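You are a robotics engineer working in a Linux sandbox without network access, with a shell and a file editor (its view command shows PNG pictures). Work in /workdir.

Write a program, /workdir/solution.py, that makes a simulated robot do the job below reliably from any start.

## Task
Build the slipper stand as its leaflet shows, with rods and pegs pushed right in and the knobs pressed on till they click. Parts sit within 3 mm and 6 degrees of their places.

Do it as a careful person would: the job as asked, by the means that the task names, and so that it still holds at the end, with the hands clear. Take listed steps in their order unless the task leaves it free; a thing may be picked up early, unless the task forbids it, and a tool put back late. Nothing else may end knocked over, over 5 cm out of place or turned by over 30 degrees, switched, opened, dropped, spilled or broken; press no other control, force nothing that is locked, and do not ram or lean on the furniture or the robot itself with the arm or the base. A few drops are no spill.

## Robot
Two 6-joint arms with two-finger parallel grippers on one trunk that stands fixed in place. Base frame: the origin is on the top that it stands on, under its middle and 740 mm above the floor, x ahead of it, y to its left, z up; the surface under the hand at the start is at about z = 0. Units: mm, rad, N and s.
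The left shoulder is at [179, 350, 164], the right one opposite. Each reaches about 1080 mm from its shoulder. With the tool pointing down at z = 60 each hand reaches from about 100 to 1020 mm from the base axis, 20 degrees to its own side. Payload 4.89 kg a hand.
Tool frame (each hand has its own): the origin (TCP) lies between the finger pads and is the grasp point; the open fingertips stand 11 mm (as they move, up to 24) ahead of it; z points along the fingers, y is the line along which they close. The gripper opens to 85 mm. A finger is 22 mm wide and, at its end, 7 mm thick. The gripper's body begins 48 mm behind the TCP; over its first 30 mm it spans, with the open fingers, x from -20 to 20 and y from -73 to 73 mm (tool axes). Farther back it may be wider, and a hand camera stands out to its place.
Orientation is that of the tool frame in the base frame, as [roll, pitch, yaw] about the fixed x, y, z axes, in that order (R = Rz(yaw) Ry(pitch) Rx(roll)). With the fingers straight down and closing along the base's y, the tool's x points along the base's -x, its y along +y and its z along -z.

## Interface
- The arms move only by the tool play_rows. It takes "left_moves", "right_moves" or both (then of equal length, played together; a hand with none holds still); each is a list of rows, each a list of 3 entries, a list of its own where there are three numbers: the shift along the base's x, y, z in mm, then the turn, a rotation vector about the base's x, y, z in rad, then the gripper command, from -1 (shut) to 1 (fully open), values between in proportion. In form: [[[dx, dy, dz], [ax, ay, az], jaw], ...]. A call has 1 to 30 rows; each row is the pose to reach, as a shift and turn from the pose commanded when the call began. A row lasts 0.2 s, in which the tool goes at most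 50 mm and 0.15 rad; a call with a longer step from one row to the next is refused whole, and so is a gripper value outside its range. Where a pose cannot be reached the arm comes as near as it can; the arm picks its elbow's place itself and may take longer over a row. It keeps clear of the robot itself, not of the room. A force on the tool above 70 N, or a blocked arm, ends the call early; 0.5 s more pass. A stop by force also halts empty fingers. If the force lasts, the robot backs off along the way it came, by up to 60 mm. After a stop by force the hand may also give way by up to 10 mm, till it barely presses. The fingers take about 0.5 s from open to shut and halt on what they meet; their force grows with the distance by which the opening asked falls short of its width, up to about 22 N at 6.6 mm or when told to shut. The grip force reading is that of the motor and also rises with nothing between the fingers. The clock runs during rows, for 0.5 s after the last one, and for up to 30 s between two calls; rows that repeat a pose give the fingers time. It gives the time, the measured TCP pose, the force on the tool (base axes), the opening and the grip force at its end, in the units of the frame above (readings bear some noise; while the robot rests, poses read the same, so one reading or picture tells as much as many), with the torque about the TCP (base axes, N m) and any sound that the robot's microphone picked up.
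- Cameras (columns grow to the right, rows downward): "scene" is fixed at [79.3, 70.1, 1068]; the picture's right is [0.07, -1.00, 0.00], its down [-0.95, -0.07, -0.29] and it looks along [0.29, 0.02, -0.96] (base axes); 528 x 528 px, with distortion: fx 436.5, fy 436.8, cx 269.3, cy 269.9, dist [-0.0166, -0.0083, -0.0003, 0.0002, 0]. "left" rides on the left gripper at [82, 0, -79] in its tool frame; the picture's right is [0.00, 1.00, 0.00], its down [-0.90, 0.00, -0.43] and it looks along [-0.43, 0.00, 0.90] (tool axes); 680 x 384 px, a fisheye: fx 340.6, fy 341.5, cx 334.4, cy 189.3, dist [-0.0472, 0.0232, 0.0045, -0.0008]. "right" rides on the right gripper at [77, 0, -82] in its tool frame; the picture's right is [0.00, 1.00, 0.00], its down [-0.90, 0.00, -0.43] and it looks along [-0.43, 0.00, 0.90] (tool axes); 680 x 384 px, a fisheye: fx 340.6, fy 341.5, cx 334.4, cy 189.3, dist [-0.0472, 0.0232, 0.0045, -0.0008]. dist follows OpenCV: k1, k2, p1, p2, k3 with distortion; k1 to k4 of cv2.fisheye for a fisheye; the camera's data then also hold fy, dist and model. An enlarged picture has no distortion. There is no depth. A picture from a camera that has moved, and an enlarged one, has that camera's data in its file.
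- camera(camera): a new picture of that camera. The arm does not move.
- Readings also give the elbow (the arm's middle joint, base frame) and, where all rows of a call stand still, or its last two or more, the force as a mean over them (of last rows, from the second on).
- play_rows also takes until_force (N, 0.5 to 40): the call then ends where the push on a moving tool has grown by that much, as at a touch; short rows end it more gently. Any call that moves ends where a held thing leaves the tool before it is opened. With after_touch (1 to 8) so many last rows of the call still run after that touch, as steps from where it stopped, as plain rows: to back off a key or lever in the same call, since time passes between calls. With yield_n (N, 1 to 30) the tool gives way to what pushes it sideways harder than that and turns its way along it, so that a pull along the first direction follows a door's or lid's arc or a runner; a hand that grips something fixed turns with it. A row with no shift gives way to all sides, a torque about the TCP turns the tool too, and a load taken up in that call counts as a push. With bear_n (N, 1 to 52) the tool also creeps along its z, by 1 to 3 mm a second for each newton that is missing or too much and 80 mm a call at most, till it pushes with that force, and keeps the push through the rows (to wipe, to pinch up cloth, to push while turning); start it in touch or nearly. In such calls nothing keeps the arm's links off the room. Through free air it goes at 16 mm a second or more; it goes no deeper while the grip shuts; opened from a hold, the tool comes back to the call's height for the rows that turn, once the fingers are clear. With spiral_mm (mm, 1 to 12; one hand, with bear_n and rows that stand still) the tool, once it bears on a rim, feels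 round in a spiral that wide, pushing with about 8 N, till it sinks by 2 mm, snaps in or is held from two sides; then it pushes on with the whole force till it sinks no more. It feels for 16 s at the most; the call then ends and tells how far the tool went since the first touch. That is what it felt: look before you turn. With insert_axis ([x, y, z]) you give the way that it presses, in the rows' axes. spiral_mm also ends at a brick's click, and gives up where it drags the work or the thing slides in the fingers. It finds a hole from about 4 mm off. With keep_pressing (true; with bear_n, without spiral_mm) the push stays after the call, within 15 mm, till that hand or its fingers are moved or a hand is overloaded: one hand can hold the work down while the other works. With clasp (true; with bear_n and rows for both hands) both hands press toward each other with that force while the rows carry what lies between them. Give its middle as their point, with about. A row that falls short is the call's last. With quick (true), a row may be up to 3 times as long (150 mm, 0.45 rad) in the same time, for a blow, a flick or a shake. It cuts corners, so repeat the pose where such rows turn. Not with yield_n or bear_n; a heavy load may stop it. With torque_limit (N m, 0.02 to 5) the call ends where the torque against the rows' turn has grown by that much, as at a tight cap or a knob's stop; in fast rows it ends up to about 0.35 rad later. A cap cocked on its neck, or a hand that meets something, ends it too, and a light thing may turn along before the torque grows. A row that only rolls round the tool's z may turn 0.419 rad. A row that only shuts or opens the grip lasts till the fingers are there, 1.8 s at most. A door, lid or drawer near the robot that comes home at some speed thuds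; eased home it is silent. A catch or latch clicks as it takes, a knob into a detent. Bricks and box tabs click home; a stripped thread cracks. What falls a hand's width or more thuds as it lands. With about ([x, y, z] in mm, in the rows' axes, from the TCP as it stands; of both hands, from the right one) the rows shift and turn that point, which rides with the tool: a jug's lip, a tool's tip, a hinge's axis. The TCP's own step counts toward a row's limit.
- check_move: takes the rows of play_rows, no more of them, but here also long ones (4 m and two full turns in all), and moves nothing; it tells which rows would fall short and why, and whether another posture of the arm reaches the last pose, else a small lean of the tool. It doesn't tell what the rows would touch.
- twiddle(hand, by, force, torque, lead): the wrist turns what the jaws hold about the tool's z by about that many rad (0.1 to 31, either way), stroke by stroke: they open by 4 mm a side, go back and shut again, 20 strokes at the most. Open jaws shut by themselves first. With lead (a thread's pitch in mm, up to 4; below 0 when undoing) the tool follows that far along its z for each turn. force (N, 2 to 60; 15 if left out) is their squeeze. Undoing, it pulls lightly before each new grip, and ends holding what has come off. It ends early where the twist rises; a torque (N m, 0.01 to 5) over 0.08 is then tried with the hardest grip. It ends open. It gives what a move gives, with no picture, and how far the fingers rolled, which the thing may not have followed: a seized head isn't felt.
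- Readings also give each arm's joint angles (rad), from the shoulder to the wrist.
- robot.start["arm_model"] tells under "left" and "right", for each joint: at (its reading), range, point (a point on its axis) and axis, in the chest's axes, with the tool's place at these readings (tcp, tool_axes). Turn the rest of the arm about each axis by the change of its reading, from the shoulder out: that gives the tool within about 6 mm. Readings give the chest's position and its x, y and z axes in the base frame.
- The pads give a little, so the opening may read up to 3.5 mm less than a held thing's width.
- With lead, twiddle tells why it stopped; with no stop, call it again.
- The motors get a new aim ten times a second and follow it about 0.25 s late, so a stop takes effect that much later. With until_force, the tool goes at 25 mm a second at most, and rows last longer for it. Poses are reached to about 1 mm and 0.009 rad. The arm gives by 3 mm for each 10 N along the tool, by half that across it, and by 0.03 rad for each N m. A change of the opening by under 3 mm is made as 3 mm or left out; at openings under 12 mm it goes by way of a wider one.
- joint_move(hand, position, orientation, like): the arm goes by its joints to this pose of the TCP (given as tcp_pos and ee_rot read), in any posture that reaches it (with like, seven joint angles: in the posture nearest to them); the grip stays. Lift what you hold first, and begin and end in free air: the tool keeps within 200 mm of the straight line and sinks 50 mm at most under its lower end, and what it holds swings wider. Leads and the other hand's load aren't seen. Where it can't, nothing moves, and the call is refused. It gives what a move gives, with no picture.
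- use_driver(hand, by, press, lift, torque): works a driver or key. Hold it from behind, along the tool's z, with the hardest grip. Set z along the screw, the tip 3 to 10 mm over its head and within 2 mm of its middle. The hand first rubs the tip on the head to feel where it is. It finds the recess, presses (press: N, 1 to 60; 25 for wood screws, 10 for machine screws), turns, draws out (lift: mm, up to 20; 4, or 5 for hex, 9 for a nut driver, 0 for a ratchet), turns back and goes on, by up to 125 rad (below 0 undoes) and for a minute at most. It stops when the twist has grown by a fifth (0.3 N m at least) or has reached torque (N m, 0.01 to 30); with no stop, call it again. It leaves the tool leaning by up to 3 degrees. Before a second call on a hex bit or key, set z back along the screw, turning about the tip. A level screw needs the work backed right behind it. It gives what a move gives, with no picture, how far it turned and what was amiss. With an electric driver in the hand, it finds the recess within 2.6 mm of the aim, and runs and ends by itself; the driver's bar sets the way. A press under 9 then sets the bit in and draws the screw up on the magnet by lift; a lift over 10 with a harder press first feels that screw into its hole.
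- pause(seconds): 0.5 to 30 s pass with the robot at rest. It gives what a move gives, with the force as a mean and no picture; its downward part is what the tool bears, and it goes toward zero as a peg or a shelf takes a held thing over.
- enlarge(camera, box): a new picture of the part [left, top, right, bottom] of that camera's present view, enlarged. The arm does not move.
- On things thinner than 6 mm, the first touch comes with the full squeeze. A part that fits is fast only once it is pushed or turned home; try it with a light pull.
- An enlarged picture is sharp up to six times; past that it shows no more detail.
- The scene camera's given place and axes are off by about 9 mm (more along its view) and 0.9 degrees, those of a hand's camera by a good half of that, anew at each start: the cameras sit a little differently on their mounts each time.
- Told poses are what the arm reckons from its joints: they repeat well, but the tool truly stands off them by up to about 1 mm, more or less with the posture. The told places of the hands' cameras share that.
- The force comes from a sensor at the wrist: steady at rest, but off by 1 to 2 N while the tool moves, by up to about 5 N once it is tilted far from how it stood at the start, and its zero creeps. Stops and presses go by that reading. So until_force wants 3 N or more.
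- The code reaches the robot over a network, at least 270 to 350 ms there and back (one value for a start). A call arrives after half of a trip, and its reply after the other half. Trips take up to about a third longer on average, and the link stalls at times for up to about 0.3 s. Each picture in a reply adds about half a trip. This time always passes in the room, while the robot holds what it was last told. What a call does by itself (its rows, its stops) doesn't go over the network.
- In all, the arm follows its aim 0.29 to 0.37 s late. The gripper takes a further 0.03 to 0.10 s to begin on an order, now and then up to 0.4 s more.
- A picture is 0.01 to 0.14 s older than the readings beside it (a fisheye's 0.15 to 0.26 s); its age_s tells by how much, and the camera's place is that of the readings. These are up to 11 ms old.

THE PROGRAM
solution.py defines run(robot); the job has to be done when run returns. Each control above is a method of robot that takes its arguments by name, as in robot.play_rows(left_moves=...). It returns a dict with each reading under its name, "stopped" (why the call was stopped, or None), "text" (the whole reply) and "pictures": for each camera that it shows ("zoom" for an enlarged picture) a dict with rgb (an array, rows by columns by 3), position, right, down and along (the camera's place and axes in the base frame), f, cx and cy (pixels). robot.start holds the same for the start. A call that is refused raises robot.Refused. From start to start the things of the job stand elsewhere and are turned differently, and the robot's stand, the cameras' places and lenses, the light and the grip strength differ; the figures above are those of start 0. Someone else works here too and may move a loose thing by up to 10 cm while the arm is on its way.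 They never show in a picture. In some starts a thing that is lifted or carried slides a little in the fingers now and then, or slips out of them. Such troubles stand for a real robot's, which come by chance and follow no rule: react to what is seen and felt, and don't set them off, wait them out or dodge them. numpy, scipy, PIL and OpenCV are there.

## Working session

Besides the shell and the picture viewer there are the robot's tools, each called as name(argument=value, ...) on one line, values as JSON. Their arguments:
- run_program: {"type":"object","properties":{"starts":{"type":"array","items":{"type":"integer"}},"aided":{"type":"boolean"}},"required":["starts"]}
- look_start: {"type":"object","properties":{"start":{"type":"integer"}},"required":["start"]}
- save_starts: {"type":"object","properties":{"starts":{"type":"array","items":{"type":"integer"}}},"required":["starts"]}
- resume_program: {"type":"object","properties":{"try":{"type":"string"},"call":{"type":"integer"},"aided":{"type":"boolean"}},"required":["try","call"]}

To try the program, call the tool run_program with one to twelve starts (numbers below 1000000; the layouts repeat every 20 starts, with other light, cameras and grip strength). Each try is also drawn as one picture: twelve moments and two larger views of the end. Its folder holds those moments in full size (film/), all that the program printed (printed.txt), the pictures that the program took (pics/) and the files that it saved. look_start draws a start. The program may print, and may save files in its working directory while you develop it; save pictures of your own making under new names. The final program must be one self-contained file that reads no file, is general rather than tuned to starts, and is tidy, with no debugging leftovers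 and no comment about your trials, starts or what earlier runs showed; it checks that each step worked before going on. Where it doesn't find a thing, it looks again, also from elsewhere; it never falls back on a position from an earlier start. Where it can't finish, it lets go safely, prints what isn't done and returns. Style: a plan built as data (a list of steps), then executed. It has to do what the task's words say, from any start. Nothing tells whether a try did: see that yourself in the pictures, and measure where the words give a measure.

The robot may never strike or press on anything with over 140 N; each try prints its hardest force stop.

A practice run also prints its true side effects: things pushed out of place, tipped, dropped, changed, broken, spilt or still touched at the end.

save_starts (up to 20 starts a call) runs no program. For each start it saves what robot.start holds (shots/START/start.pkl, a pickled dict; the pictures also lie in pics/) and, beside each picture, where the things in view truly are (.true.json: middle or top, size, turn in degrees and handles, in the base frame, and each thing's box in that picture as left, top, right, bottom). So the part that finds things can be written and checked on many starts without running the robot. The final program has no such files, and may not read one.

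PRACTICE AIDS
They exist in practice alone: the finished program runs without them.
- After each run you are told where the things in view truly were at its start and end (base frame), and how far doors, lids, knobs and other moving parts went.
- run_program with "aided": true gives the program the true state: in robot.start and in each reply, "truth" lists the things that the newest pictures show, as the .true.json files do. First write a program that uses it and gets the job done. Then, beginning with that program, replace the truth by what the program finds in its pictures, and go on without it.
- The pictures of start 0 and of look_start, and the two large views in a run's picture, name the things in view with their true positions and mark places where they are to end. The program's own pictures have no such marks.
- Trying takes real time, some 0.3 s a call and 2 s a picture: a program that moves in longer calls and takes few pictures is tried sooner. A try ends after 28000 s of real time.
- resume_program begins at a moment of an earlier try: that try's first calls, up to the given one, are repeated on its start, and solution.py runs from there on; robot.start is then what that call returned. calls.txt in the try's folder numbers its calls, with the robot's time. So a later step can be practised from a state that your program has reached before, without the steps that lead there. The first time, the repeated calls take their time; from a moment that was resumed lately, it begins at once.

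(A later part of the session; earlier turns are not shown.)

```bash
cd /workdir && ls && wc -l src/*.py && cat src/f_job.py
```

```text
__pycache__
build.sh
cal0.pkl
dbg.py
dev.py
ed.py
ends.py
final.sh
final_042.py
g.sh
lib0.py
mk.sh
mont.py
pics
refit.py
runs
s.sh
shots
solution.py
src
src_v1
src_v2
src_v3
src_v4
src_v5
src_v6
src_v7
src_v8
src_v9
start0
t1.py
t10.py
t11.py
t12.py
t13.py
t14.py
t15.py
t16.py
t17.py
t2.py
t3.py
t4.py
t5.py
t6.py
t7.py
t8.py
t9.py
v.py
x1.py
x10.py
x11.py
x12.py
x13.py
x2.py
x3.py
x4.py
x5.py
x6.py
x7.py
x8.py
x9.py
x_survey.py
   64 src/a_geom.py
   90 src/b_shape.py
  161 src/c_fit.py
  192 src/d_parts.py
  224 src/e_hand.py
  961 src/f_job.py
   10 src/g_run.py
 1702 total
# ---------------------------------------------------------------- the job

LEFT, RIGHT, DOWN = (-1, 0, 0), (1, 0, 0), (0, 0, -1)
SAFE_Z = 260.0
LOW_REACH = 235.0     # how near its own axis an arm holds the fingers straight down
HIGH_REACH = 690.0    # how far from it an arm holds the camera high over the table


def square(centre, half):
    return np.array(centre, float) + [(i * half, j * half, 0) for i in (-1, 1) for j in (-1, 1)]


def border(pose, half_x, half_y):
    """Points round a level rectangle."""
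    return apply(pose, Shape(10).rim(0, half_x, half_y, 0).points)


def box_of(shape, pose, margin=8.0):
    """Corners of a box round a thing."""
    low, high = shape.corners.min(0) - margin, shape.corners.max(0) + margin
    return apply(pose, list(itertools.product(*zip(low, high))))


def near(a, b, distance, turn):
    return norm((a - b)[:2, 3]) < distance and abs(wrap(heading(a) - heading(b))) < turn


def level(pose):
    """A part's pose without a pitch or a roll that is too slight to matter."""
    yaw, pitch, roll = Rotation.from_matrix(pose[:3, :3]).as_euler("ZYX", degrees=True)
    return frame(*pose[:3, 3], yaw, pitch * (abs(pitch) > 2), roll * (abs(roll) > 4))


@dataclass(frozen=True)
class Hold:
    """How a kind of part is gripped from above."""
    spots: tuple      # where along it, the best first
    tips: float       # height of the fingertips in its frame
    width: float
    opening: float
    yaws: tuple       # 180 has the camera on its +x side; at 90 the fingers take it by its ends
    tilt: float = 0   # how far the hand leans toward its +x

    def frames(self, leans):
        """The tool's frames in the part's frame, the most upright first."""
        return [frame(x, pitch=self.tilt, roll=lean) @ tool(0, 0, self.tips + fingertip(self.width), yaw)
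                for lean in leans for x in self.spots for yaw in self.yaws]


HOLDS = {
    "heel plate": Hold((0,), 9, 10, 40, (180,)),
    "side board": Hold((0,), 114, 26, 50, (180,)),
    "fallen board": Hold((59,), 1.5, 26, 44, (0,), 35),
    "rod": Hold((96,), -10.5, 19, 32, (180,)),
    "knob": Hold((-3,), -8.5, 22, 36, (0,)),
    "cross rail": Hold((0, 36, -36), 1, 44, 58, (180,)),
    "peg": Hold((6.5,), -9, 15, 27, (180,)),
    "sign": Hold((0,), 17, 4, 24, (180,))}
RELAY_HOLDS = {
    "fallen board": [Hold((64,), -4.5, 26, 44, (0, 180))],
    "rod": [Hold((20, -15, -48, -88), -6.5, 10, 24, (180, 0))],
    "knob": [Hold((0,), -9, 25, 40, (90, -90)), Hold((0,), -6, 22, 34, (0, 180))],
    "peg": [Hold((12, 27), -5.5, 15, 27, (180, 0)), Hold((-12, -27), -3.5, 8, 20, (180, 0))]}
LEANS = (0, 8, -8, 14, -14, 20, -20, 28, -28, 36, -36, 44, -44)


@dataclass(frozen=True, eq=False)
class Step:
    title: str
    action: Callable
    kind: str = None
    side: str = "right"
    seat: np.ndarray = None    # where the part ends, in the stand's frame
    way: tuple = DOWN          # along which it goes in
    gates: tuple = ()          # how far it is from its seat where it enters an opening
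    short: float = 0.0         # how far from its seat the fingers let go of it
    tip: tuple = (0, 0, 0)     # the point of the part that goes in first
    slack: float = 2.5         # how far short it may seem when it sinks no more; much for what is seen edge on


class Job:
    def __init__(self, robot):
        self.robot = robot
        self.hands = {side: Hand(robot, side) for side in ("left", "right")}
        self.left, self.right = self.hands.values()
        self.cast, self.trays = {}, {}
        self.bay = self.stand = self.site = None
        self.obstacles, self.mounted, self.left_at, self.failed_grips = [], [], [], []

    # ------------------------------------------------------------ getting about

    def travel(self, hand, goal, height=SAFE_Z):
        """Up, across and down."""
        hand.settle()
        here = hand.goal
        z = max(height, min(here[2, 3], goal[2, 3]))
        hand.move(*[shifted(T, UP * (z - T[2, 3])) for T in (here, goal) if T[2, 3] < z - 1], goal)

    def park(self, hand):
        y = self.trays[hand.side][1, 3] if hand.side in self.trays else hand.sign * 380
        goal = tool(380, hand.sign * max(abs(y), 330), 330)
        if hand.sign * (hand.goal[1, 3] - goal[1, 3]) < -30 or self.stand is None:
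            self.travel(hand, goal, 330)

    def other(self, hand):
        return self.right if hand is self.left else self.left

    # ------------------------------------------------------------ finding things

    def snap(self, hand, points):
        view = hand.snap(points)
        view.blockers += [(KINDS[s.kind].shape, self.stand @ s.seat) for s in self.mounted]
        return view

    def overview(self, hand, x, y):
        over = (x, y)
        if self.bay is not None:
            over = np.clip(over, (220, self.trays["right"][1, 3]), (self.bay[0, 3] + 30, self.trays["left"][1, 3]))
        goal = vantage((*over, 0), 520, 0, 14, 13)
        self.travel(hand, hand.nearer(goal, max(0, norm(goal[:2, 3] - hand.axis) - HIGH_REACH)), 330)
        view = hand.snap(square((x, y, 0), 195))
        self.cast.setdefault(hand.side, colour_cast(view))
        return view

    def survey(self):
        for hand in self.hands.values():
            self.park(hand)
        for hand in self.hands.values():
            centre = np.array([350, 55 + 315 * hand.sign])
            view = self.overview(hand, *centre)
            score, tray = spot(KINDS["tray"], view, centre, 200, self.cast[hand.side])[0]
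            if score < 0.4:
                raise Trouble("a tray is not to be seen")
            self.trays[hand.side] = tray @ frame(yaw=180 * (tray[1, 0] > 0))
            self.obstacles.append(border(tray, 148, 125))
            self.obstacles += [border(T, 100, 22) for s, T in
                               spot(KINDS["cross rail"], view, tray[:2, 3], 200, self.cast[hand.side]) if s > 0.55]
            self.park(hand)
        left, right = self.trays.values()
        self.bay = frame(*(left[:2, 3] + right[:2, 3]) / 2, 0, (heading(left) + heading(right)) / 2)

    def find_base(self):
        """Look for the base between the trays, and then farther round."""
        for x, y in ((0, -60), (0, -170), (-130, -120), (130, -120), (0, 20)):
            centre = apply(self.bay, (x, y, 0))[:2]
            score, pose = spot(KINDS["base"], self.overview(self.right, *centre), centre, 200, self.cast["right"])[0]
            if score > 0.5:
                return pose
        raise Trouble("the base is not to be seen")

    def calibrate(self, hand):
        """Learn where the hand's camera sits and how its arm errs, from views of the base."""
        sightings = []
        for yaw, dx, dy in ((-85, 80, 0), (-85, -60, 0), (0, 0, 0), (85, -60, 0), (85, 80, 0)):
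            hand.move(vantage(self.stand[:3, 3] + (dx, dy, BASE_TOP), 300, yaw))
            view = hand.snap(box_of(BASE, self.stand, 16))
            _, rough = spot(KINDS["base"], view, self.stand[:2, 3], 40, self.cast[hand.side])[0]
            rough = rough @ frame(yaw=180 * round(wrap(heading(self.stand) - heading(rough)) / 180))
            guesses = [shifted(rough, unit(rough[:3, 3] - view.eye) * far) for far in (-7, 7)]
            pose, share = best_fit(BASE, guesses, [view], (2, 2, 4, 0.6, 0.6, 1))
            if share < 0.7:
                raise Trouble("the base is not to be seen")
            edges = Edges(view, BASE, pose, 3)
            sightings.append((view, edges, *edges.nearest(0.7)))

        def misses(p):
            hand.mount_error, hand.lean_error = twist(p[:6]), np.r_[p[6:8], 0]
            base, out = frame(p[8], p[9], 0, p[10]), [p[6:8] * 200]
            for view, edges, offset, weight in sightings:
                expected = apply(view.pose @ inv(hand.camera_at(view.tcp)) @ base, edges.points)
                out.append(np.sqrt(weight) * (((expected - edges.world) * edges.across).sum(1) - offset))
            return np.concatenate(out)

        hand.shift_error = np.zeros(3)
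        solution = least_squares(misses, np.r_[np.zeros(8), self.stand[:2, 3], heading(self.stand)],
                                 loss="soft_l1", f_scale=0.2, x_scale="jac")
        misses(solution.x)
        log("cal", hand.side, solution.x[:3], np.degrees(solution.x[3:8]), solution.x[8:], np.sqrt(np.mean(solution.fun ** 2)))
        return frame(*solution.x[8:10], 0, solution.x[10])

    def label_shows(self, hand, pose):
        """Whether the long side at -y of this pose bears the brass label."""
        hand.move(vantage(apply(pose, (0, -20, BASE_TOP)), 290, heading(pose) + 90, -15))
        view = hand.snap(box_of(BASE, pose))
        x, z = np.meshgrid(np.linspace(-28, 28, 29), np.linspace(8, 16, 5))
        (a, b, _), (a_side, b_side, _) = (
            tint(view.sample(view.rgb, view.project(apply(pose, np.dstack([along, 0 * x - 75, z])))))
            for along in (x, x / 2 + 75))
        log("label", np.median(b - a) - np.median(b_side - a_side))
        return np.median(b - a) - np.median(b_side - a_side) > 0.22

    def sight_stand(self, hand, spread=3.0, view=None):
        """Look at the base and bring its pose up to date."""
        view = view or self.snap(hand, box_of(BASE, self.stand))
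        pose, share = follow(BASE, self.stand, [view], (spread, spread, 0.3, 0.03, 0.03, spread / 2))
        if share < 0.6:
            raise Moved("the base is not where it was")
        self.stand = self.site = frame(*pose[:2, 3], 0, heading(pose))

    def find_stand(self, hand):
        """Find the stand again after it has been moved."""
        self.park(self.other(hand))
        view = self.overview(hand, *self.stand[:2, 3])
        found = spot(KINDS["base"], view, self.stand[:2, 3], 130, self.cast[hand.side])[:2]
        found = [T @ frame(yaw=180 * round(wrap(heading(self.stand) - heading(T)) / 180)) for _, T in found]
        pose, _ = best_fit(BASE, found + [self.stand], [view], (4, 4, 0.3, 0.03, 0.03, 3))
        log("stand", pp(pose))
        self.stand = frame(*pose[:2, 3], 0, heading(pose))
        self.inspect(hand, [])

    # ------------------------------------------------------------ step 1: the base

    def base_place(self):
        """Between the trays; turned a little where the front rod would else set out too near the right arm's foot."""
        places = [self.bay @ frame(0, 15, 0, turn) for turn in range(0, 11, 2)]
        return max(places, key=lambda T: min(LOW_REACH, norm(apply(T, (316, -ROD_Y, 0))[:2] - self.right.axis)))

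    def base_route(self, place):
        """Poses through which the base slides to its place: to the freest spot, round, and on."""
        things = np.vstack(self.obstacles + [border(self.bay @ frame(0, 225), 220, 100), border(frame(), 60, 60)])
        turn = wrap(heading(place) - heading(self.stand))

        def route(pivot):
            a, b = self.stand[:2, 3], place[:2, 3]
            return ([frame(*(a + k * (pivot - a)), 0, heading(self.stand)) for k in np.linspace(0.2, 1, 5)]
                    + [frame(*pivot, 0, heading(self.stand) + k * turn) for k in np.linspace(0, 1, 25)]
                    + [frame(*(pivot + k * (b - pivot)), 0, heading(place)) for k in np.linspace(0.2, 1, 5)])

        def room(pivot):
            gaps = [norm((abs(apply(inv(T), things)[:, :2]) - (105, 75)).clip(0), axis=1).min() for T in route(pivot)]
            gaps = np.minimum(gaps, 25)
            return gaps[4:].min() + 0.1 * gaps.mean() - 0.01 * norm(pivot - place[:2, 3])

        pivot = max((apply(self.bay, (x, y, 0))[:2] for x in range(-40, 41, 10) for y in range(-120, 21, 10)), key=room)
        log("pivot", pivot, room(pivot), turn)
        shares = np.linspace(0, 1, int(abs(turn) / 20) + 2)
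        return [frame(*pivot, 0, heading(self.stand) + k * turn) for k in shares] + [place]

    def place_base(self, step):
        if self.bay is None:
            self.survey()
        self.stand = self.find_base()
        self.stand = self.calibrate(self.right)
        self.stand = self.stand @ frame(yaw=180 * (self.stand[1, 0] > 0))
        self.stand = self.stand @ frame(yaw=180 * (not self.label_shows(self.right, self.stand)))
        place = self.base_place()
        for _ in range(4):
            if near(self.stand, place, 12, 4):
                break
            self.slide_base(self.right, place)
        if not near(self.stand, place, 30, 12):
            raise Trouble("the base is not in its place")
        if not self.label_shows(self.right, self.stand):
            raise Trouble("the label is not in front")
        self.park(self.right)
        self.travel(self.left, vantage(apply(self.stand, (0, 0, BASE_TOP)), 300, -85))
        seen = self.calibrate(self.left)
        self.left.shift_error = self.stand[:3, 3] - seen[:3, 3]

    def drag(self, hand, goal):
        """Move with something that rubs on the table and may catch now and then."""
        for _ in range(4):
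            caught = hand.play(hand.line(hand.goal, goal, 12), until_force=25)
            hand.settle()
            if not caught:
                return
        raise Trouble("the base does not slide")

    def base_grip(self, hand, route):
        """A pinch on the wall between a slot and the base's end, and as much of the route as the arm then follows."""
        for count in range(len(route), 0, -1):
            poses, options = [self.stand] + route[:count], []
            for end, yaw in itertools.product((1, -1), (90, -90)):
                grip = tool(end * 96.3, 0, BASE_TOP - 5 + fingertip(17.5), yaw)
                if hand.turns_through([T @ grip for T in poses], 30):
                    nearest = min(norm((T @ grip)[:2, 3]) for T in poses)
                    farthest_turn = max(abs(hand.wrist_turn(T @ grip)) for T in poses)
                    options.append((min(nearest, 250) - 0.3 * farthest_turn, grip))
            for _, grip in sorted(options, key=lambda option: -option[0]):
                if hand.reaches(shifted(self.stand @ grip, 60 * UP), *[T @ grip for T in poses]):
                    log("basegrip", count, len(route), pp(grip))
                    return grip, route[:count]
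        raise Trouble("no grip on the base is in reach")

    def slide_base(self, hand, place):
        """Slide the base toward its place. It twists in the pinch, so it is watched on the way."""
        grip, route = self.base_grip(hand, self.base_route(place))
< truncated lines 360-728 >
        for aside in (0, 1.5, -1.5):
            self.line_up(hand, step, gate, aside * least_known)
            if self.advance(hand, step, end):
                return
            if step.kind != "rod":
                hand.play([hand.goal] * 5, bear_n=10, spiral_mm=3, insert_axis=(self.stand[:3, :3] @ step.way).tolist())
                log("spiral", pp(inv(self.site) @ hand.pose @ hand.load), round(self.gap(hand, step), 1))
                if self.gap(hand, step) < end + step.slack:
                    return
            self.withdraw(hand, step, gate + 12)
            hand.settle()
        raise Trouble(f"the {step.kind} does not go in")

    def cross(self, hand, step):
        """Push a rod on, across the stand and into the far board."""
        gate, other = step.gates[1], self.other(hand)
        other.move(shifted(other.goal, self.stand[:3, :3] @ step.way * (step.gates[0] - gate)))
        if not self.advance(hand, step, gate + 10):
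            raise Trouble("the rod is stuck")
        for _ in range(3):
            self.swing(hand, step, gate)
            if self.advance(hand, step, step.short):
                return
            self.withdraw(hand, step, gate + 10)
        raise Trouble("the rod does not go into the far board")

    # ------------------------------------------------------------ pressing

    def prop(self, hand, point, way, run, force=4):
        """Bring the side of the shut fingers to a point of the stand, along `way`."""
        way = np.array(way, float)
        goal = self.stand @ tool(*point - 11 * way + UP * (fingertip(0) - 7), 180 * (way[0] < 0))
        start = shifted(goal, -run * self.stand[:3, :3] @ way)
        hand.opening = 0
        self.travel(hand, shifted(start, 25 * UP), 200)
        if hand.feel(-25 * UP, 5, 5):
            raise Trouble("something is in the fingers' way")
        hand.feel(goal[:3, 3] - hand.goal[:3, 3], force, 3)
        hand.aim_known = False
        log("prop", pp(inv(self.stand) @ hand.pose))

    def leave(self, hand, way):
        back = shifted(hand.goal, -10 * self.stand[:3, :3] @ way)
        hand.move(back, shifted(back, 70 * UP))

    def play_both(self, goals):
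        reply = self.robot.play_rows(**{f"{hand.side}_moves": hand.rows([T] * 3) for hand, T in goals.items()})
        for hand, T in goals.items():
            hand.read(reply)
            hand.aim = hand.told if reply["stopped"] else hand.to_told(T)

    def squeeze(self, end, force):
        """The right hand holds its fingers at `end` while the left closes in, until a snap or that force."""
        way = self.stand[:3, 0]
        idle = (self.right.force - self.left.force) @ way / 2
        for _ in range(14):
            back = np.clip(end + 11 - apply(inv(self.stand), self.right.pose[:3, 3])[0], -2, 2)
            self.play_both({self.left: shifted(self.left.goal, 1.2 * way),
                            self.right: shifted(self.right.goal, back * way)})
            push = (self.right.force - self.left.force) @ way / 2 - min(idle, 0)
            log("sq", round(back, 1), round(push, 1), round(apply(inv(self.stand), self.left.pose[:3, 3])[0], 1), self.left.snapped)
            if self.left.snapped or push > force:
                break
        self.play_both({hand: hand.pose for hand in self.hands.values()})
        return push

    # ------------------------------------------------------------ checking

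    def inspect(self, hand, steps, limit=2.5):
        """Look at the stand. Returns those of the steps whose part is not in its seat, with how far it is off."""
        self.park(self.other(hand))
        hand.opening = FULL_OPEN
        amiss = dict.fromkeys(steps, np.inf)
        for aside in (0, 35 * hand.sign, -20 * hand.sign):
            self.travel(hand, vantage(apply(self.stand, (0, 0, 70)), 330, heading(self.stand) + 90 - aside, -8), 260)
            view = self.snap(hand, apply(self.stand, list(itertools.product((-125, 125), (-80, 80), (0, 170)))))
            self.sight_stand(hand, 3, view)
            amiss = {step: min(off, self.offset(view, step, self.cast[hand.side])) for step, off in amiss.items()}
            amiss = {step: off for step, off in amiss.items() if off >= limit}
            if not amiss:
                break
        return amiss

    def offset(self, view, step, cast):
        """How far a part is from its seat."""
        seat, kind = self.stand @ step.seat, KINDS[step.kind]
        every = view.blockers
        view.blockers = [(shape, T) for shape, T in every if not np.allclose(T, seat, atol=8)]
        spread = (0.5, 0.5, 1, 0.3, 2, 0.3) if kind.shape is BOARD else (3, 1, 1, 0.3, 0.5, 0.5)
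        pose, share = follow(kind.shape, seat, [view], spread)
        there = share > 0.38 and coloured(kind, view, pose, cast)
        there = there and not (kind.shape is PLATE and recess_shows(view, seat, cast))
        view.blockers = every
        middle = kind.shape.corners.mean(0)
        log("is", step.title, pp(inv(seat) @ pose), round(share, 2), there)
        return norm(apply(pose, middle) - apply(seat, middle)) if there else np.inf

    # ------------------------------------------------------------ the steps

    def bring(self, step):
        """Have the step's part in the hand, before its first opening."""
        hand = self.hands[step.side]
        if hand.load is None:
            self.park(self.other(hand))
            self.fetch(hand, KINDS[step.kind])
        self.site = self.stand
        self.travel(hand, self.before(hand, step, step.gates[0] + 30), 230)
        hand.rest()
        hand.idle = hand.force
        return hand

    def release(self, hand, step):
        hand.load, self.left_at = None, []
        hand.set_opening(HOLDS[step.kind].opening)
        hand.move(shifted(hand.goal, 60 * UP))
        if step not in self.mounted:
            self.mounted.append(step)

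    def confirm(self, hand, step, limit=6.0):
        """Check the step's part. If it has come to lie beside its seat, it is to be fetched from there."""
        off = self.inspect(hand, [step], limit).get(step)
        if off is None:
            return
        if step.way[2] or off > 20:
            stray = self.find(hand, KINDS[step.kind], self.stand[:2, 3])
            if stray is not None and abs(apply(inv(self.bay), stray[:3, 3])[0]) < 180 and (
                    norm((stray - self.stand @ step.seat)[:3, 3]) > 3):
                self.mounted.remove(step)
                self.left_at = [stray[:2, 3]]
        raise Trouble(f"the {step.kind} is not in its seat")

    def lower(self, step):
        """A part that goes in from above."""
        if step not in self.mounted:
            hand = self.bring(step)
            self.enter(hand, step, 0)
            self.release(hand, step)
        self.confirm(self.hands[step.side], step)

    def push_in(self, hand, step, force):
        """Push a rod or a peg the rest of the way with the shut fingers."""
        end = KINDS[step.kind].shape.corners[:, 0].max() + 1.5
        self.prop(hand, apply(step.seat, (end, 0, 0)), step.way, 28, force)
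        self.leave(hand, step.way)

    def thread(self, step):
        """A rod, held by its head, goes through both boards while the other hand's camera watches."""
        hand = self.hands[step.side]
        if step not in self.mounted:
            self.bring(step)
            self.enter(hand, step, step.gates[0] - 20)
            self.cross(hand, step)
            self.release(hand, step)
            self.park(self.other(hand))
        self.push_in(hand, step, 4)
        self.confirm(hand, step)

    def lock(self, step):
        """A peg goes in while the other hand backs the frame, at the rail's far end or at the peg that is there."""
        hand, back = self.hands[step.side], np.negative(step.way)
        pegged = any(s.kind == "peg" and s is not step for s in self.mounted)
        end, z = (PEG_END, PEG_Z) if pegged else (100, RAIL_Z + 10)
        if step not in self.mounted:
            self.bring(step)
        self.prop(self.other(hand), np.array([end * step.way[0], 0, z]), back, 16)
        if step not in self.mounted:
            self.enter(hand, step, step.short)
            self.release(hand, step)
        self.push_in(hand, step, 10)
        self.leave(self.other(hand), back)
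        self.confirm(hand, step)

    def press_on(self, step):
        """A knob: the right hand backs the rod's head while the left presses the knob on till it snaps."""
        head = np.array([ROD_END, step.seat[1, 3], ROD_Z])
        if step not in self.mounted:
            hand = self.bring(step)
            hand.snapped = False
            self.prop(self.right, head, LEFT, 14)
            self.enter(hand, step, 4)
            self.squeeze(ROD_END, 22)
            self.release(hand, step)
        elif not self.left.snapped:
            self.prop(self.right, head, LEFT, 14)
        if not self.left.snapped:
            self.prop(self.left, apply(step.seat, (-14.5, 0, 0)), RIGHT, 14)
            self.squeeze(ROD_END, 40)
            self.leave(self.left, RIGHT)
        self.leave(self.right, LEFT)
        if not self.left.snapped:
            raise Trouble("the knob did not snap on")
        self.confirm(self.left, step, 8)

    def straighten(self, step):
        """Stand the side boards upright by pinching each tenon where it belongs."""
        hand, boards = self.hands[step.side], [s for s in self.mounted if s.kind == "side board"]
        self.inspect(hand, [])
        for board in boards:
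            grip = self.stand @ board.seat @ tool(0, 0, 124 + fingertip(12), 90)
            hand.opening = 44
            self.travel(hand, shifted(grip, 35 * UP), 230)
            if hand.feel(-35 * UP, 5, 5):
                raise Trouble("something is in the fingers' way")
            hand.set_opening(0)
            hand.set_opening(30)
            hand.move(shifted(hand.goal, 45 * UP))
        if self.inspect(hand, boards, 1.8):
            raise Trouble("a side board leans")

    def push_pegs(self, step):
        """Both hands push the pegs right in, which also stands the frame upright."""
        self.left.snapped = False
        for hand, way in ((self.right, LEFT), (self.left, RIGHT)):
            self.prop(hand, np.array([-way[0] * PEG_END, 0, PEG_Z]), way, 12)
        push = self.squeeze(PEG_END, 7)
        self.leave(self.left, RIGHT)
        self.leave(self.right, LEFT)
        if push < 5 or self.inspect(self.right, [s for s in self.mounted if s.kind == "peg"]):
            raise Trouble("a peg is not right in")

    def review(self, step):
        """Measure every part. A frame that leans is stood up again."""
        if self.inspect(self.right, self.mounted, 2.0):
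            self.push_pegs(step)
            amiss = self.inspect(self.right, self.mounted, 3.0)
            if amiss:
                raise Trouble("not in its seat: " + ", ".join(s.title for s in amiss))
        self.park(self.right)

    # ------------------------------------------------------------ when a step fails

    def clear(self, step):
        """Get both hands clear of the work. A part that is still held stays in the hand."""
        for hand in self.hands.values():
            hand.rest()
            if hand.load is not None and not hand.holds:
                hand.load = None
                self.left_at = [hand.pose[:2, 3]]
        hand = self.hands[step.side]
        if hand.load is not None and norm((hand.pose @ hand.load - self.stand @ step.seat)[:3, 3]) < step.gates[0] + 25:
            self.withdraw(hand, step, step.gates[0] + 30)
        for hand in self.hands.values():
            if hand.pose[2, 3] < 180:
                if hand.load is None:
                    hand.set_opening(min(FULL_OPEN, hand.width + 8))
                hand.feel(-50 * hand.goal[:3, 2], 15, 6)
                hand.feel(UP * (230 - hand.pose[2, 3]), 15, 6)

    def recover(self, step, trouble, keep):
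        """After a failure: hands clear, a held part kept for another try or else put back, the stand found again."""
        self.clear(step)
        for hand in self.hands.values():
            if hand.load is None:
                self.park(hand)
        hand = self.hands[step.side]
        if hand.load is not None and not (keep and hand.hold is HOLDS[step.kind]):
            self.put_down(hand, hand.taken_at)
        if step is not PLAN[0] and (isinstance(trouble, Moved) or not keep):
            watcher = hand if hand.load is None else self.other(hand)
            self.find_stand(watcher)
            self.park(watcher)

    def let_go(self):
        """Lower what is still held until it rests, open the fingers and rise."""
        for hand in self.hands.values():
            if hand.load is not None:
                hand.feel(-hand.pose[2, 3] * UP, 4, 4)
                hand.set_opening(min(FULL_OPEN, hand.width + 15))
                hand.feel(80 * UP, 15, 6)

    def perform(self, step):
        """Do a step, in a few attempts if need be. Returns whether it was done."""
        for keep in (True, False) * 3:
            log("=== step", PLAN.index(step), step.title)
            try:
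                step.action(self, step)
                return True
            except (Trouble, self.robot.Refused) as trouble:
                print(f"{step.title}: {trouble}")
                log("TROUBLE", trouble)
                try:
                    self.recover(step, trouble, keep)
                except (Trouble, self.robot.Refused) as further:
                    print(f"{step.title}: {further}")
                    log("TROUBLE in recovery", further)
        return False


PLAN = [
    Step("base, label to the front", Job.place_base),
    Step("heel plate", Job.lower, "heel plate", "left", frame(z=RECESS_FLOOR), gates=(6,)),
    Step("right side board", Job.lower, "side board", "left", frame(BOARD_X, 0, BASE_TOP), DOWN, (16,), 0, (0, 0, -16)),
    Step("left side board", Job.lower, "side board", "left", frame(-BOARD_X, 0, BASE_TOP), DOWN, (16,), 0, (0, 0, -16)),
    Step("back rod", Job.thread, "rod", "right", frame(2, ROD_Y, ROD_Z), LEFT, (188, 26), 10, (-103, 0, 0)),
    Step("front rod", Job.thread, "rod", "right", frame(2, -ROD_Y, ROD_Z), LEFT, (188, 26), 10, (-103, 0, 0)),
    Step("back knob", Job.press_on, "knob", "left", frame(-99.5, ROD_Y, KNOB_Z), RIGHT, (16,), 0, (12.5, 0, 0)),
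    Step("front knob", Job.press_on, "knob", "left", frame(-99.5, -ROD_Y, KNOB_Z), RIGHT, (16,), 0, (12.5, 0, 0)),
    Step("side boards upright", Job.straighten),
    Step("cross rail", Job.lower, "cross rail", "right", frame(z=RAIL_Z), gates=(33,)),
    Step("right peg", Job.lock, "peg", "right", frame(90, 0, PEG_Z), LEFT, (27,), 16.5, (-30, 0, 0)),
    Step("left peg", Job.lock, "peg", "left", frame(-90, 0, PEG_Z, 180), RIGHT, (27,), 16.5, (-30, 0, 0)),
    Step("pegs right in", Job.push_pegs),
    Step("sign", Job.lower, "sign", "right", frame(z=RAIL_Z + 5), gates=(9,), slack=5.5),
    Step("last check", Job.review),
]
```

```bash
cd /workdir && cat src/g_run.py && cat mk.sh final.sh ed.py && cat x13.py
```

```text
def run(robot):
    job = Job(robot)
    for number, step in enumerate(PLAN):
        if not job.perform(step):
            job.let_go()
            print("Not done: " + "; ".join(left.title for left in PLAN[number:]))
            return
    print("The slipper stand is built.")
#!/bin/bash
# mk.sh first last tries [resume-run-folder]
cd /workdir
R=None; [ -n "$4" ] && R="'/workdir/runs/$4/state_$(($1-1)).pkl'"
echo "FIRST,LAST,TRIES,RESUME=$1,$2,$3,$R" > /tmp/cfg.py
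./build.sh src/[f-z]_*.py dbg.py /tmp/cfg.py ${X:-x2.py}
#!/bin/bash
cd /workdir; cat src/[a-z]_*.py | grep -vE '^\s*log\(' > solution.py; python -m py_compile solution.py; python -m pyflakes solution.py 2>/dev/null; grep -nE '\blog\(|pp\(' solution.py | grep -v 'np\.log'; wc -l solution.py
def edit(path,*pairs):
    s=open(path).read()
    for old,new in zip(pairs[::2],pairs[1::2]):
        assert s.count(old)>=1,(path,old[:80])
        s=s.replace(old,new,1)
    open(path,'w').write(s)
def between(path,a,b,new):
    s=open(path).read(); i=s.index(a); j=s.index(b,i); open(path,'w').write(s[:i]+new+s[j:])
J='/workdir/src/f_job.py'; H='/workdir/src/e_hand.py'; P='/workdir/src/d_parts.py'; C='/workdir/src/c_fit.py'
DROPS=[(10,-170,40,15),(40,-100,120,10)]
def run(robot):
    import traceback
    job=load_state(Spy(robot),RESUME)
    h=job.left; kind=KINDS['side board']
    try:
        home=None
        for dx,dy,dz,tilt in DROPS:
            try:
                print('=== DROP',dx,dy)
                if h.load is None: job.fetch(h,kind)
                if home is None: home=h.goal
                job.travel(h,shifted(home,(dx,dy,dz))@frame(pitch=tilt),230)
                h.opening=60; h.play([shifted(h.goal,(0,-15*k,3*k)) for k in (0,1,2,3)]); h.load=None
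                job.left_at=[h.pose[:2,3]]; job.park(h)
                job.fetch(h,kind); OUT.append('ok')
            except (Trouble,robot.Refused) as e:
                OUT.append(str(e)[:60]); print('TROUBLE',e); job.recover(PLAN[3],e,True)
        if not job.perform(PLAN[3]): OUT.append('GAVE UP')
    except Exception: print(traceback.format_exc()[-900:]); OUT.append('CRASH')
    print(' '*2600); print(OUT)
```

```bash
cd /workdir && sed -n 268,480p src/f_job.py
```

```text
    def base_grip(self, hand, route):
        """A pinch on the wall between a slot and the base's end, and as much of the route as the arm then follows."""
        for count in range(len(route), 0, -1):
            poses, options = [self.stand] + route[:count], []
            for end, yaw in itertools.product((1, -1), (90, -90)):
                grip = tool(end * 96.3, 0, BASE_TOP - 5 + fingertip(17.5), yaw)
                if hand.turns_through([T @ grip for T in poses], 30):
                    nearest = min(norm((T @ grip)[:2, 3]) for T in poses)
                    farthest_turn = max(abs(hand.wrist_turn(T @ grip)) for T in poses)
                    options.append((min(nearest, 250) - 0.3 * farthest_turn, grip))
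            for _, grip in sorted(options, key=lambda option: -option[0]):
                if hand.reaches(shifted(self.stand @ grip, 60 * UP), *[T @ grip for T in poses]):
                    log("basegrip", count, len(route), pp(grip))
                    return grip, route[:count]
        raise Trouble("no grip on the base is in reach")

    def slide_base(self, hand, place):
        """Slide the base toward its place. It twists in the pinch, so it is watched on the way."""
        grip, route = self.base_grip(hand, self.base_route(place))
        hand.opening = 22
        for height in (130, 14):
            hand.move(shifted(self.stand @ grip, height * UP))
            self.sight_stand(hand)
        hand.move(shifted(self.stand @ grip, 10 * UP))
        if hand.feel(-10 * UP, 6) and hand.pose[2, 3] > grip[2, 3] + 2:
            raise Trouble("the finger missed the base's slot")
        hand.set_opening(0)
        if abs(hand.width - 16.5) > 4:
            raise Trouble("the base is not between the fingers")
        held = grip
        for T in route + route[-1:] * 4:
            if not hand.turns_through([hand.goal, T @ held], 5):
                break
            self.drag(hand, T @ held)
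            view = hand.snap(box_of(BASE, T, 20))
            guesses = [hand.pose @ frame(yaw=lag) @ inv(grip) for lag in range(-16, 17, 8)]
            pose, share = best_fit(BASE, guesses, [view], (1.5, 3, 0.3, 0.03, 0.03, 2))
            if share < 0.4:
                self.stand = T
                break
            self.stand = frame(*pose[:2, 3], 0, heading(pose))
            held = inv(self.stand) @ hand.goal
            log("slid", pp(self.stand), "for", pp(T), "held", pp(held))
            if T is route[-1] and near(self.stand, T, 7, 2):
                break
        hand.move(self.stand @ grip)
        hand.set_opening(23)
        hand.move(shifted(hand.goal, 60 * UP))
        hand.opening = FULL_OPEN
        hand.move(vantage(apply(self.stand, (0, 0, BASE_TOP)), 300, heading(self.stand) + 90))
        self.sight_stand(hand, 8)

    # ------------------------------------------------------------ fetching a part

    def has_room(self, goal):
        """Whether at this frame of the tool the hand keeps off table and stand, and the wrist off the walls."""
        x, y, z = apply(inv(self.stand) @ goal, HULL).T
        top = 172 if sum(step.kind == "side board" for step in self.mounted) == 2 else 50
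        across, back, _ = apply(inv(self.bay) @ goal, (0, 0, -400))
        return (z > np.where((abs(x) < 115) & (abs(y) < 75), top, 22)).all() and abs(across) < 650 and back < 230

    def grip_for(self, hand, kind, pose, holds):
        """A hold that the arm reaches, with its most upright frame; or None.

        What has failed or has a finger on the sign comes last, and so does the yaw that turns the wrist farther."""
        def drawbacks(choice):
            hold, goal = choice[0], pose @ choice[1]
            alike = [norm((goal - T)[:3, 3]) < 12 and abs(goal[:2, 1] @ T[:2, 1]) > 0.5 for T in self.failed_grips]
            x, y, _ = abs(apply(inv(goal) @ self.trays["right"], SIGN_IN_TRAY)).T
            on_sign = ((x < 15) & (abs(y - hold.opening / 2 - 7) < 13)).any()
            return sum(alike) + on_sign, len(hold.yaws) > 1 and abs(hand.wrist_turn(goal)) > 110

        choices = [(hold, grip) for hold in holds for grip in hold.frames(LEANS if kind.round else (0,))]
        for hold, grip in sorted(choices, key=drawbacks):
            goal = level(pose) @ grip
            nearer = hand.nearer(goal, 6)
            if self.has_room(goal) and hand.reaches(nearer @ frame(z=-150), nearer, shifted(nearer, 45 * UP)):
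                log("grip", pp(grip), round(norm(goal[:2, 3] - hand.axis)))
                return hold, grip
        return None

    def locate(self, hand, kind, rough, eye):
        """The true pose of a part that was spotted from `eye`, at whatever height it lies; or None."""
        views, middle = [], rough[:3, 3] + UP * (kind.level - kind.rest)
        tilt = min(np.clip((420 - middle[0]) / 9, 5, 24), (160 + self.bay[0, 3] - middle[0]) / 8)
        about = frame(*middle, roll=16 * hand.sign * (kind.shape is BOARD))
        for yaw, more in ((0, -8), (-25 * hand.sign, 9)):
            self.travel(hand, about @ vantage((0, 0, 0), 320, yaw, tilt + more, 13), 200)
            views.append(self.snap(hand, box_of(kind.shape, rough, 25)))
        guesses = [(rough, (4, 4, 1.5, 0.3, 0.3, 4))]
        if kind.lying is None:
            crest = frame(z=kind.level - kind.rest)
            guesses += [(rough @ crest @ frame(roll=lean) @ inv(crest), (3, 3, 1, 2, 0.3, 3)) for lean in (6, -6)]
        else:
            ray = (middle - eye) / (middle - eye)[2]
            slant = frame(pitch=800 / np.ptp(kind.shape.corners[:, 0])) if kind.round else frame(roll=18)
            for turn, top in itertools.product((frame(), slant, inv(slant)), (TRAY_FLOOR, 0, 13, BASE_TOP)):
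                guess = shifted(rough, ray * (top + kind.lying - rough[2, 3])) @ turn
                guesses.append((guess, (4, 4, 3, 0.3 if kind.round else 4, 3, 4)))
            guesses = [g for g in guesses if g[0][2, 3] > RECESS_FLOOR or not self.over_stand(rough)]
        best, best_share = None, 0.38
        for guess, spread in guesses:
            pose, _ = fit(kind.shape, guess, views, spread)
            share = min(fit(kind.shape, pose, [view], (1, 1, 0.3, 0.3, 1, 0.5), nearby=True)[1] for view in views)
            if share > best_share + 0.06 and coloured(kind, views[0], pose, self.cast[hand.side]):
                best, best_share = pose, share
            if best_share > 0.65:
                break
        return best

    def find(self, hand, kind, centre):
        """The pose of a loose part of this kind round a point of the table, or None."""
        view = self.overview(hand, *centre)
        found = spot(kind, view, centre, 200, self.cast[hand.side])
        log("found", kind.name, [(round(s, 2), pp(T)) for s, T in found if s > 0.3])
        least = 0.55 if kind.colour is wood else 0.45
        found = [(score < found[0][0] - 0.15, hand.sign * T[1, 3], T)
                 for score, T in found if score > least and self.within_bounds(hand, T)]
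        for _, _, rough in sorted(found, key=lambda f: f[:2]):
            rough = rough @ frame(yaw=180 * (kind.period == 180 and rough[1, 0] > 0))
            pose = self.locate(hand, kind, rough, view.eye)
            if pose is not None:
                return pose
        return None

    def search(self, hand, kind):
        """Look for a part where it was last let go, in its tray, and all over this side of the table."""
        tray = self.trays[hand.side][:2, 3]
        for centre in self.left_at + [tray, tray] + [apply(self.bay, (-hand.sign * x, y, 0))[:2] for x, y in (
                (100, -120), (400, 100), (400, -150), (-200, -100))]:
            pose = self.find(hand, kind, centre)
            if pose is None and kind.shape is BOARD:
                pose = self.stand_up(hand, centre)
            if pose is not None:
                return pose
        raise Trouble(f"no {kind.name} is to be seen")

    def within_bounds(self, hand, pose):
        """Whether this is a place for a loose part: off the leaflet, the walls, the other arm and what is mounted."""
        x, y, _ = apply(inv(self.bay), pose[:3, 3])
        among_mounted = self.over_stand(pose) and len(self.mounted) > 1
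        return -580 < hand.sign * x < 260 and -260 < y < (135 if abs(x) < 260 else 225) and not among_mounted

    def over_stand(self, pose):
        x, y, _ = apply(inv(self.stand), pose[:3, 3])
        return abs(x) < 120 and abs(y) < 75

    def sight_again(self, hand, kind, pose, spread, least):
        """The pose of a part that the hand is about to grip; it may have been moved meanwhile."""
        view = hand.snap(box_of(kind.shape, pose, 15))
        pose, share = fit(kind.shape, pose, [view], spread)
        if share < least or (kind.lying is not None and not ends_show(kind.shape, pose, view)):
            raise Trouble(f"the {kind.name} is not where it was")
        return pose

    def take(self, hand, kind, pose, choice):
        """Grip a part and lift it."""
        if choice is None:
            raise Trouble(f"there is no grip on the {kind.name}")
        hold, grip = choice
        hand.opening = hold.opening
        hand.move(*[level(pose) @ grip @ frame(z=-back) for back in (150, 45)])
        hand.settle()
        seen = self.sight_again(hand, kind, pose, (2, 2, 0.3, 0.3, 0.5, 1.5), 0.45)
        pose = level(seen)
        self.failed_grips.append(pose @ grip)
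        hand.move(pose @ grip @ frame(z=-30))
        if hand.feel(30 * (pose @ grip)[:3, 2], 5, 5):
            log("touched early", untwist(inv(pose @ grip) @ hand.pose))
            if norm((hand.pose - pose @ grip)[:3, 3]) > min(8, -hold.tips if kind.round else 8):
                raise Trouble(f"the fingers do not get round the {kind.name}")
            hand.move(hand.goal @ frame(z=fingertip(hold.opening) - fingertip(hold.width) - 1.5))
        self.sight_again(hand, kind, seen, (1, 1, 0.3, 0.3, 0.5, 0.5), 0.35)
        hand.set_opening(0)
        log("width", hand.width, "force", hand.force)
        if abs(hand.width - hold.width) > 2.5:
            hand.set_opening(hold.opening)
            raise Trouble(f"the fingers did not close on the {kind.name} alone")
        self.failed_grips = []
        hand.taken_at, hand.hold, hand.load = hand.goal, hold, inv(grip)
        hand.load[[0, 2], 3] = (inv(hand.pose) @ pose)[[0, 2], 3]
        hand.move(shifted(hand.goal, 40 * UP), step=10)
        hand.rest()
        log("width", hand.width, "force", hand.force, hand.torque, "load", pp(hand.load))
        if not hand.holds:
            raise Trouble(f"the {kind.name} is not in the hand")
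        if grip[2, 2] > -0.995:
            hand.move(hand.goal @ frame(z=-80))

    def put_down(self, hand, goal, height=230.0):
        """Set the held part down where the tool's frame `goal` has it resting, and let go."""
        self.travel(hand, shifted(goal, 35 * UP), height)
        hand.feel(-40 * UP, 4, 4)
        pose, hand.load = hand.pose @ hand.load, None
        self.left_at = [pose[:2, 3]]
        hand.set_opening(hand.width + 15)
        hand.move(hand.goal @ frame(z=-40))
        return pose

    def bore_shows(self, hand, pose):
        """Whether the knob's end at -x is the open one."""
        hand.move(vantage(pose[:3, 3], 190, heading(pose), -15, -5))
        view = hand.snap(box_of(KNOB, pose))
        face, _ = fit(KNOB, pose, [view], (1.5, 1.5, 0.3, 0.3, 0.3, 1.5))
        rings = [apply(face, Shape().ring(-12.5, 0, 0, radius).points[None]) for radius in (2.5, 6.7)]
        middle, round_it = (np.median(view.sample(view.tones, view.project(ring))) for ring in rings)
        log("bore", middle, round_it)
        return middle < 0.85 * round_it

    def relay(self, hand, kind, pose):
        """Lay a part where the fingers get well round it: on its tray's floor, or if it is long, behind the tray."""
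        self.take(hand, kind, pose, self.grip_for(hand, kind, pose, RELAY_HOLDS[kind.name]))
```

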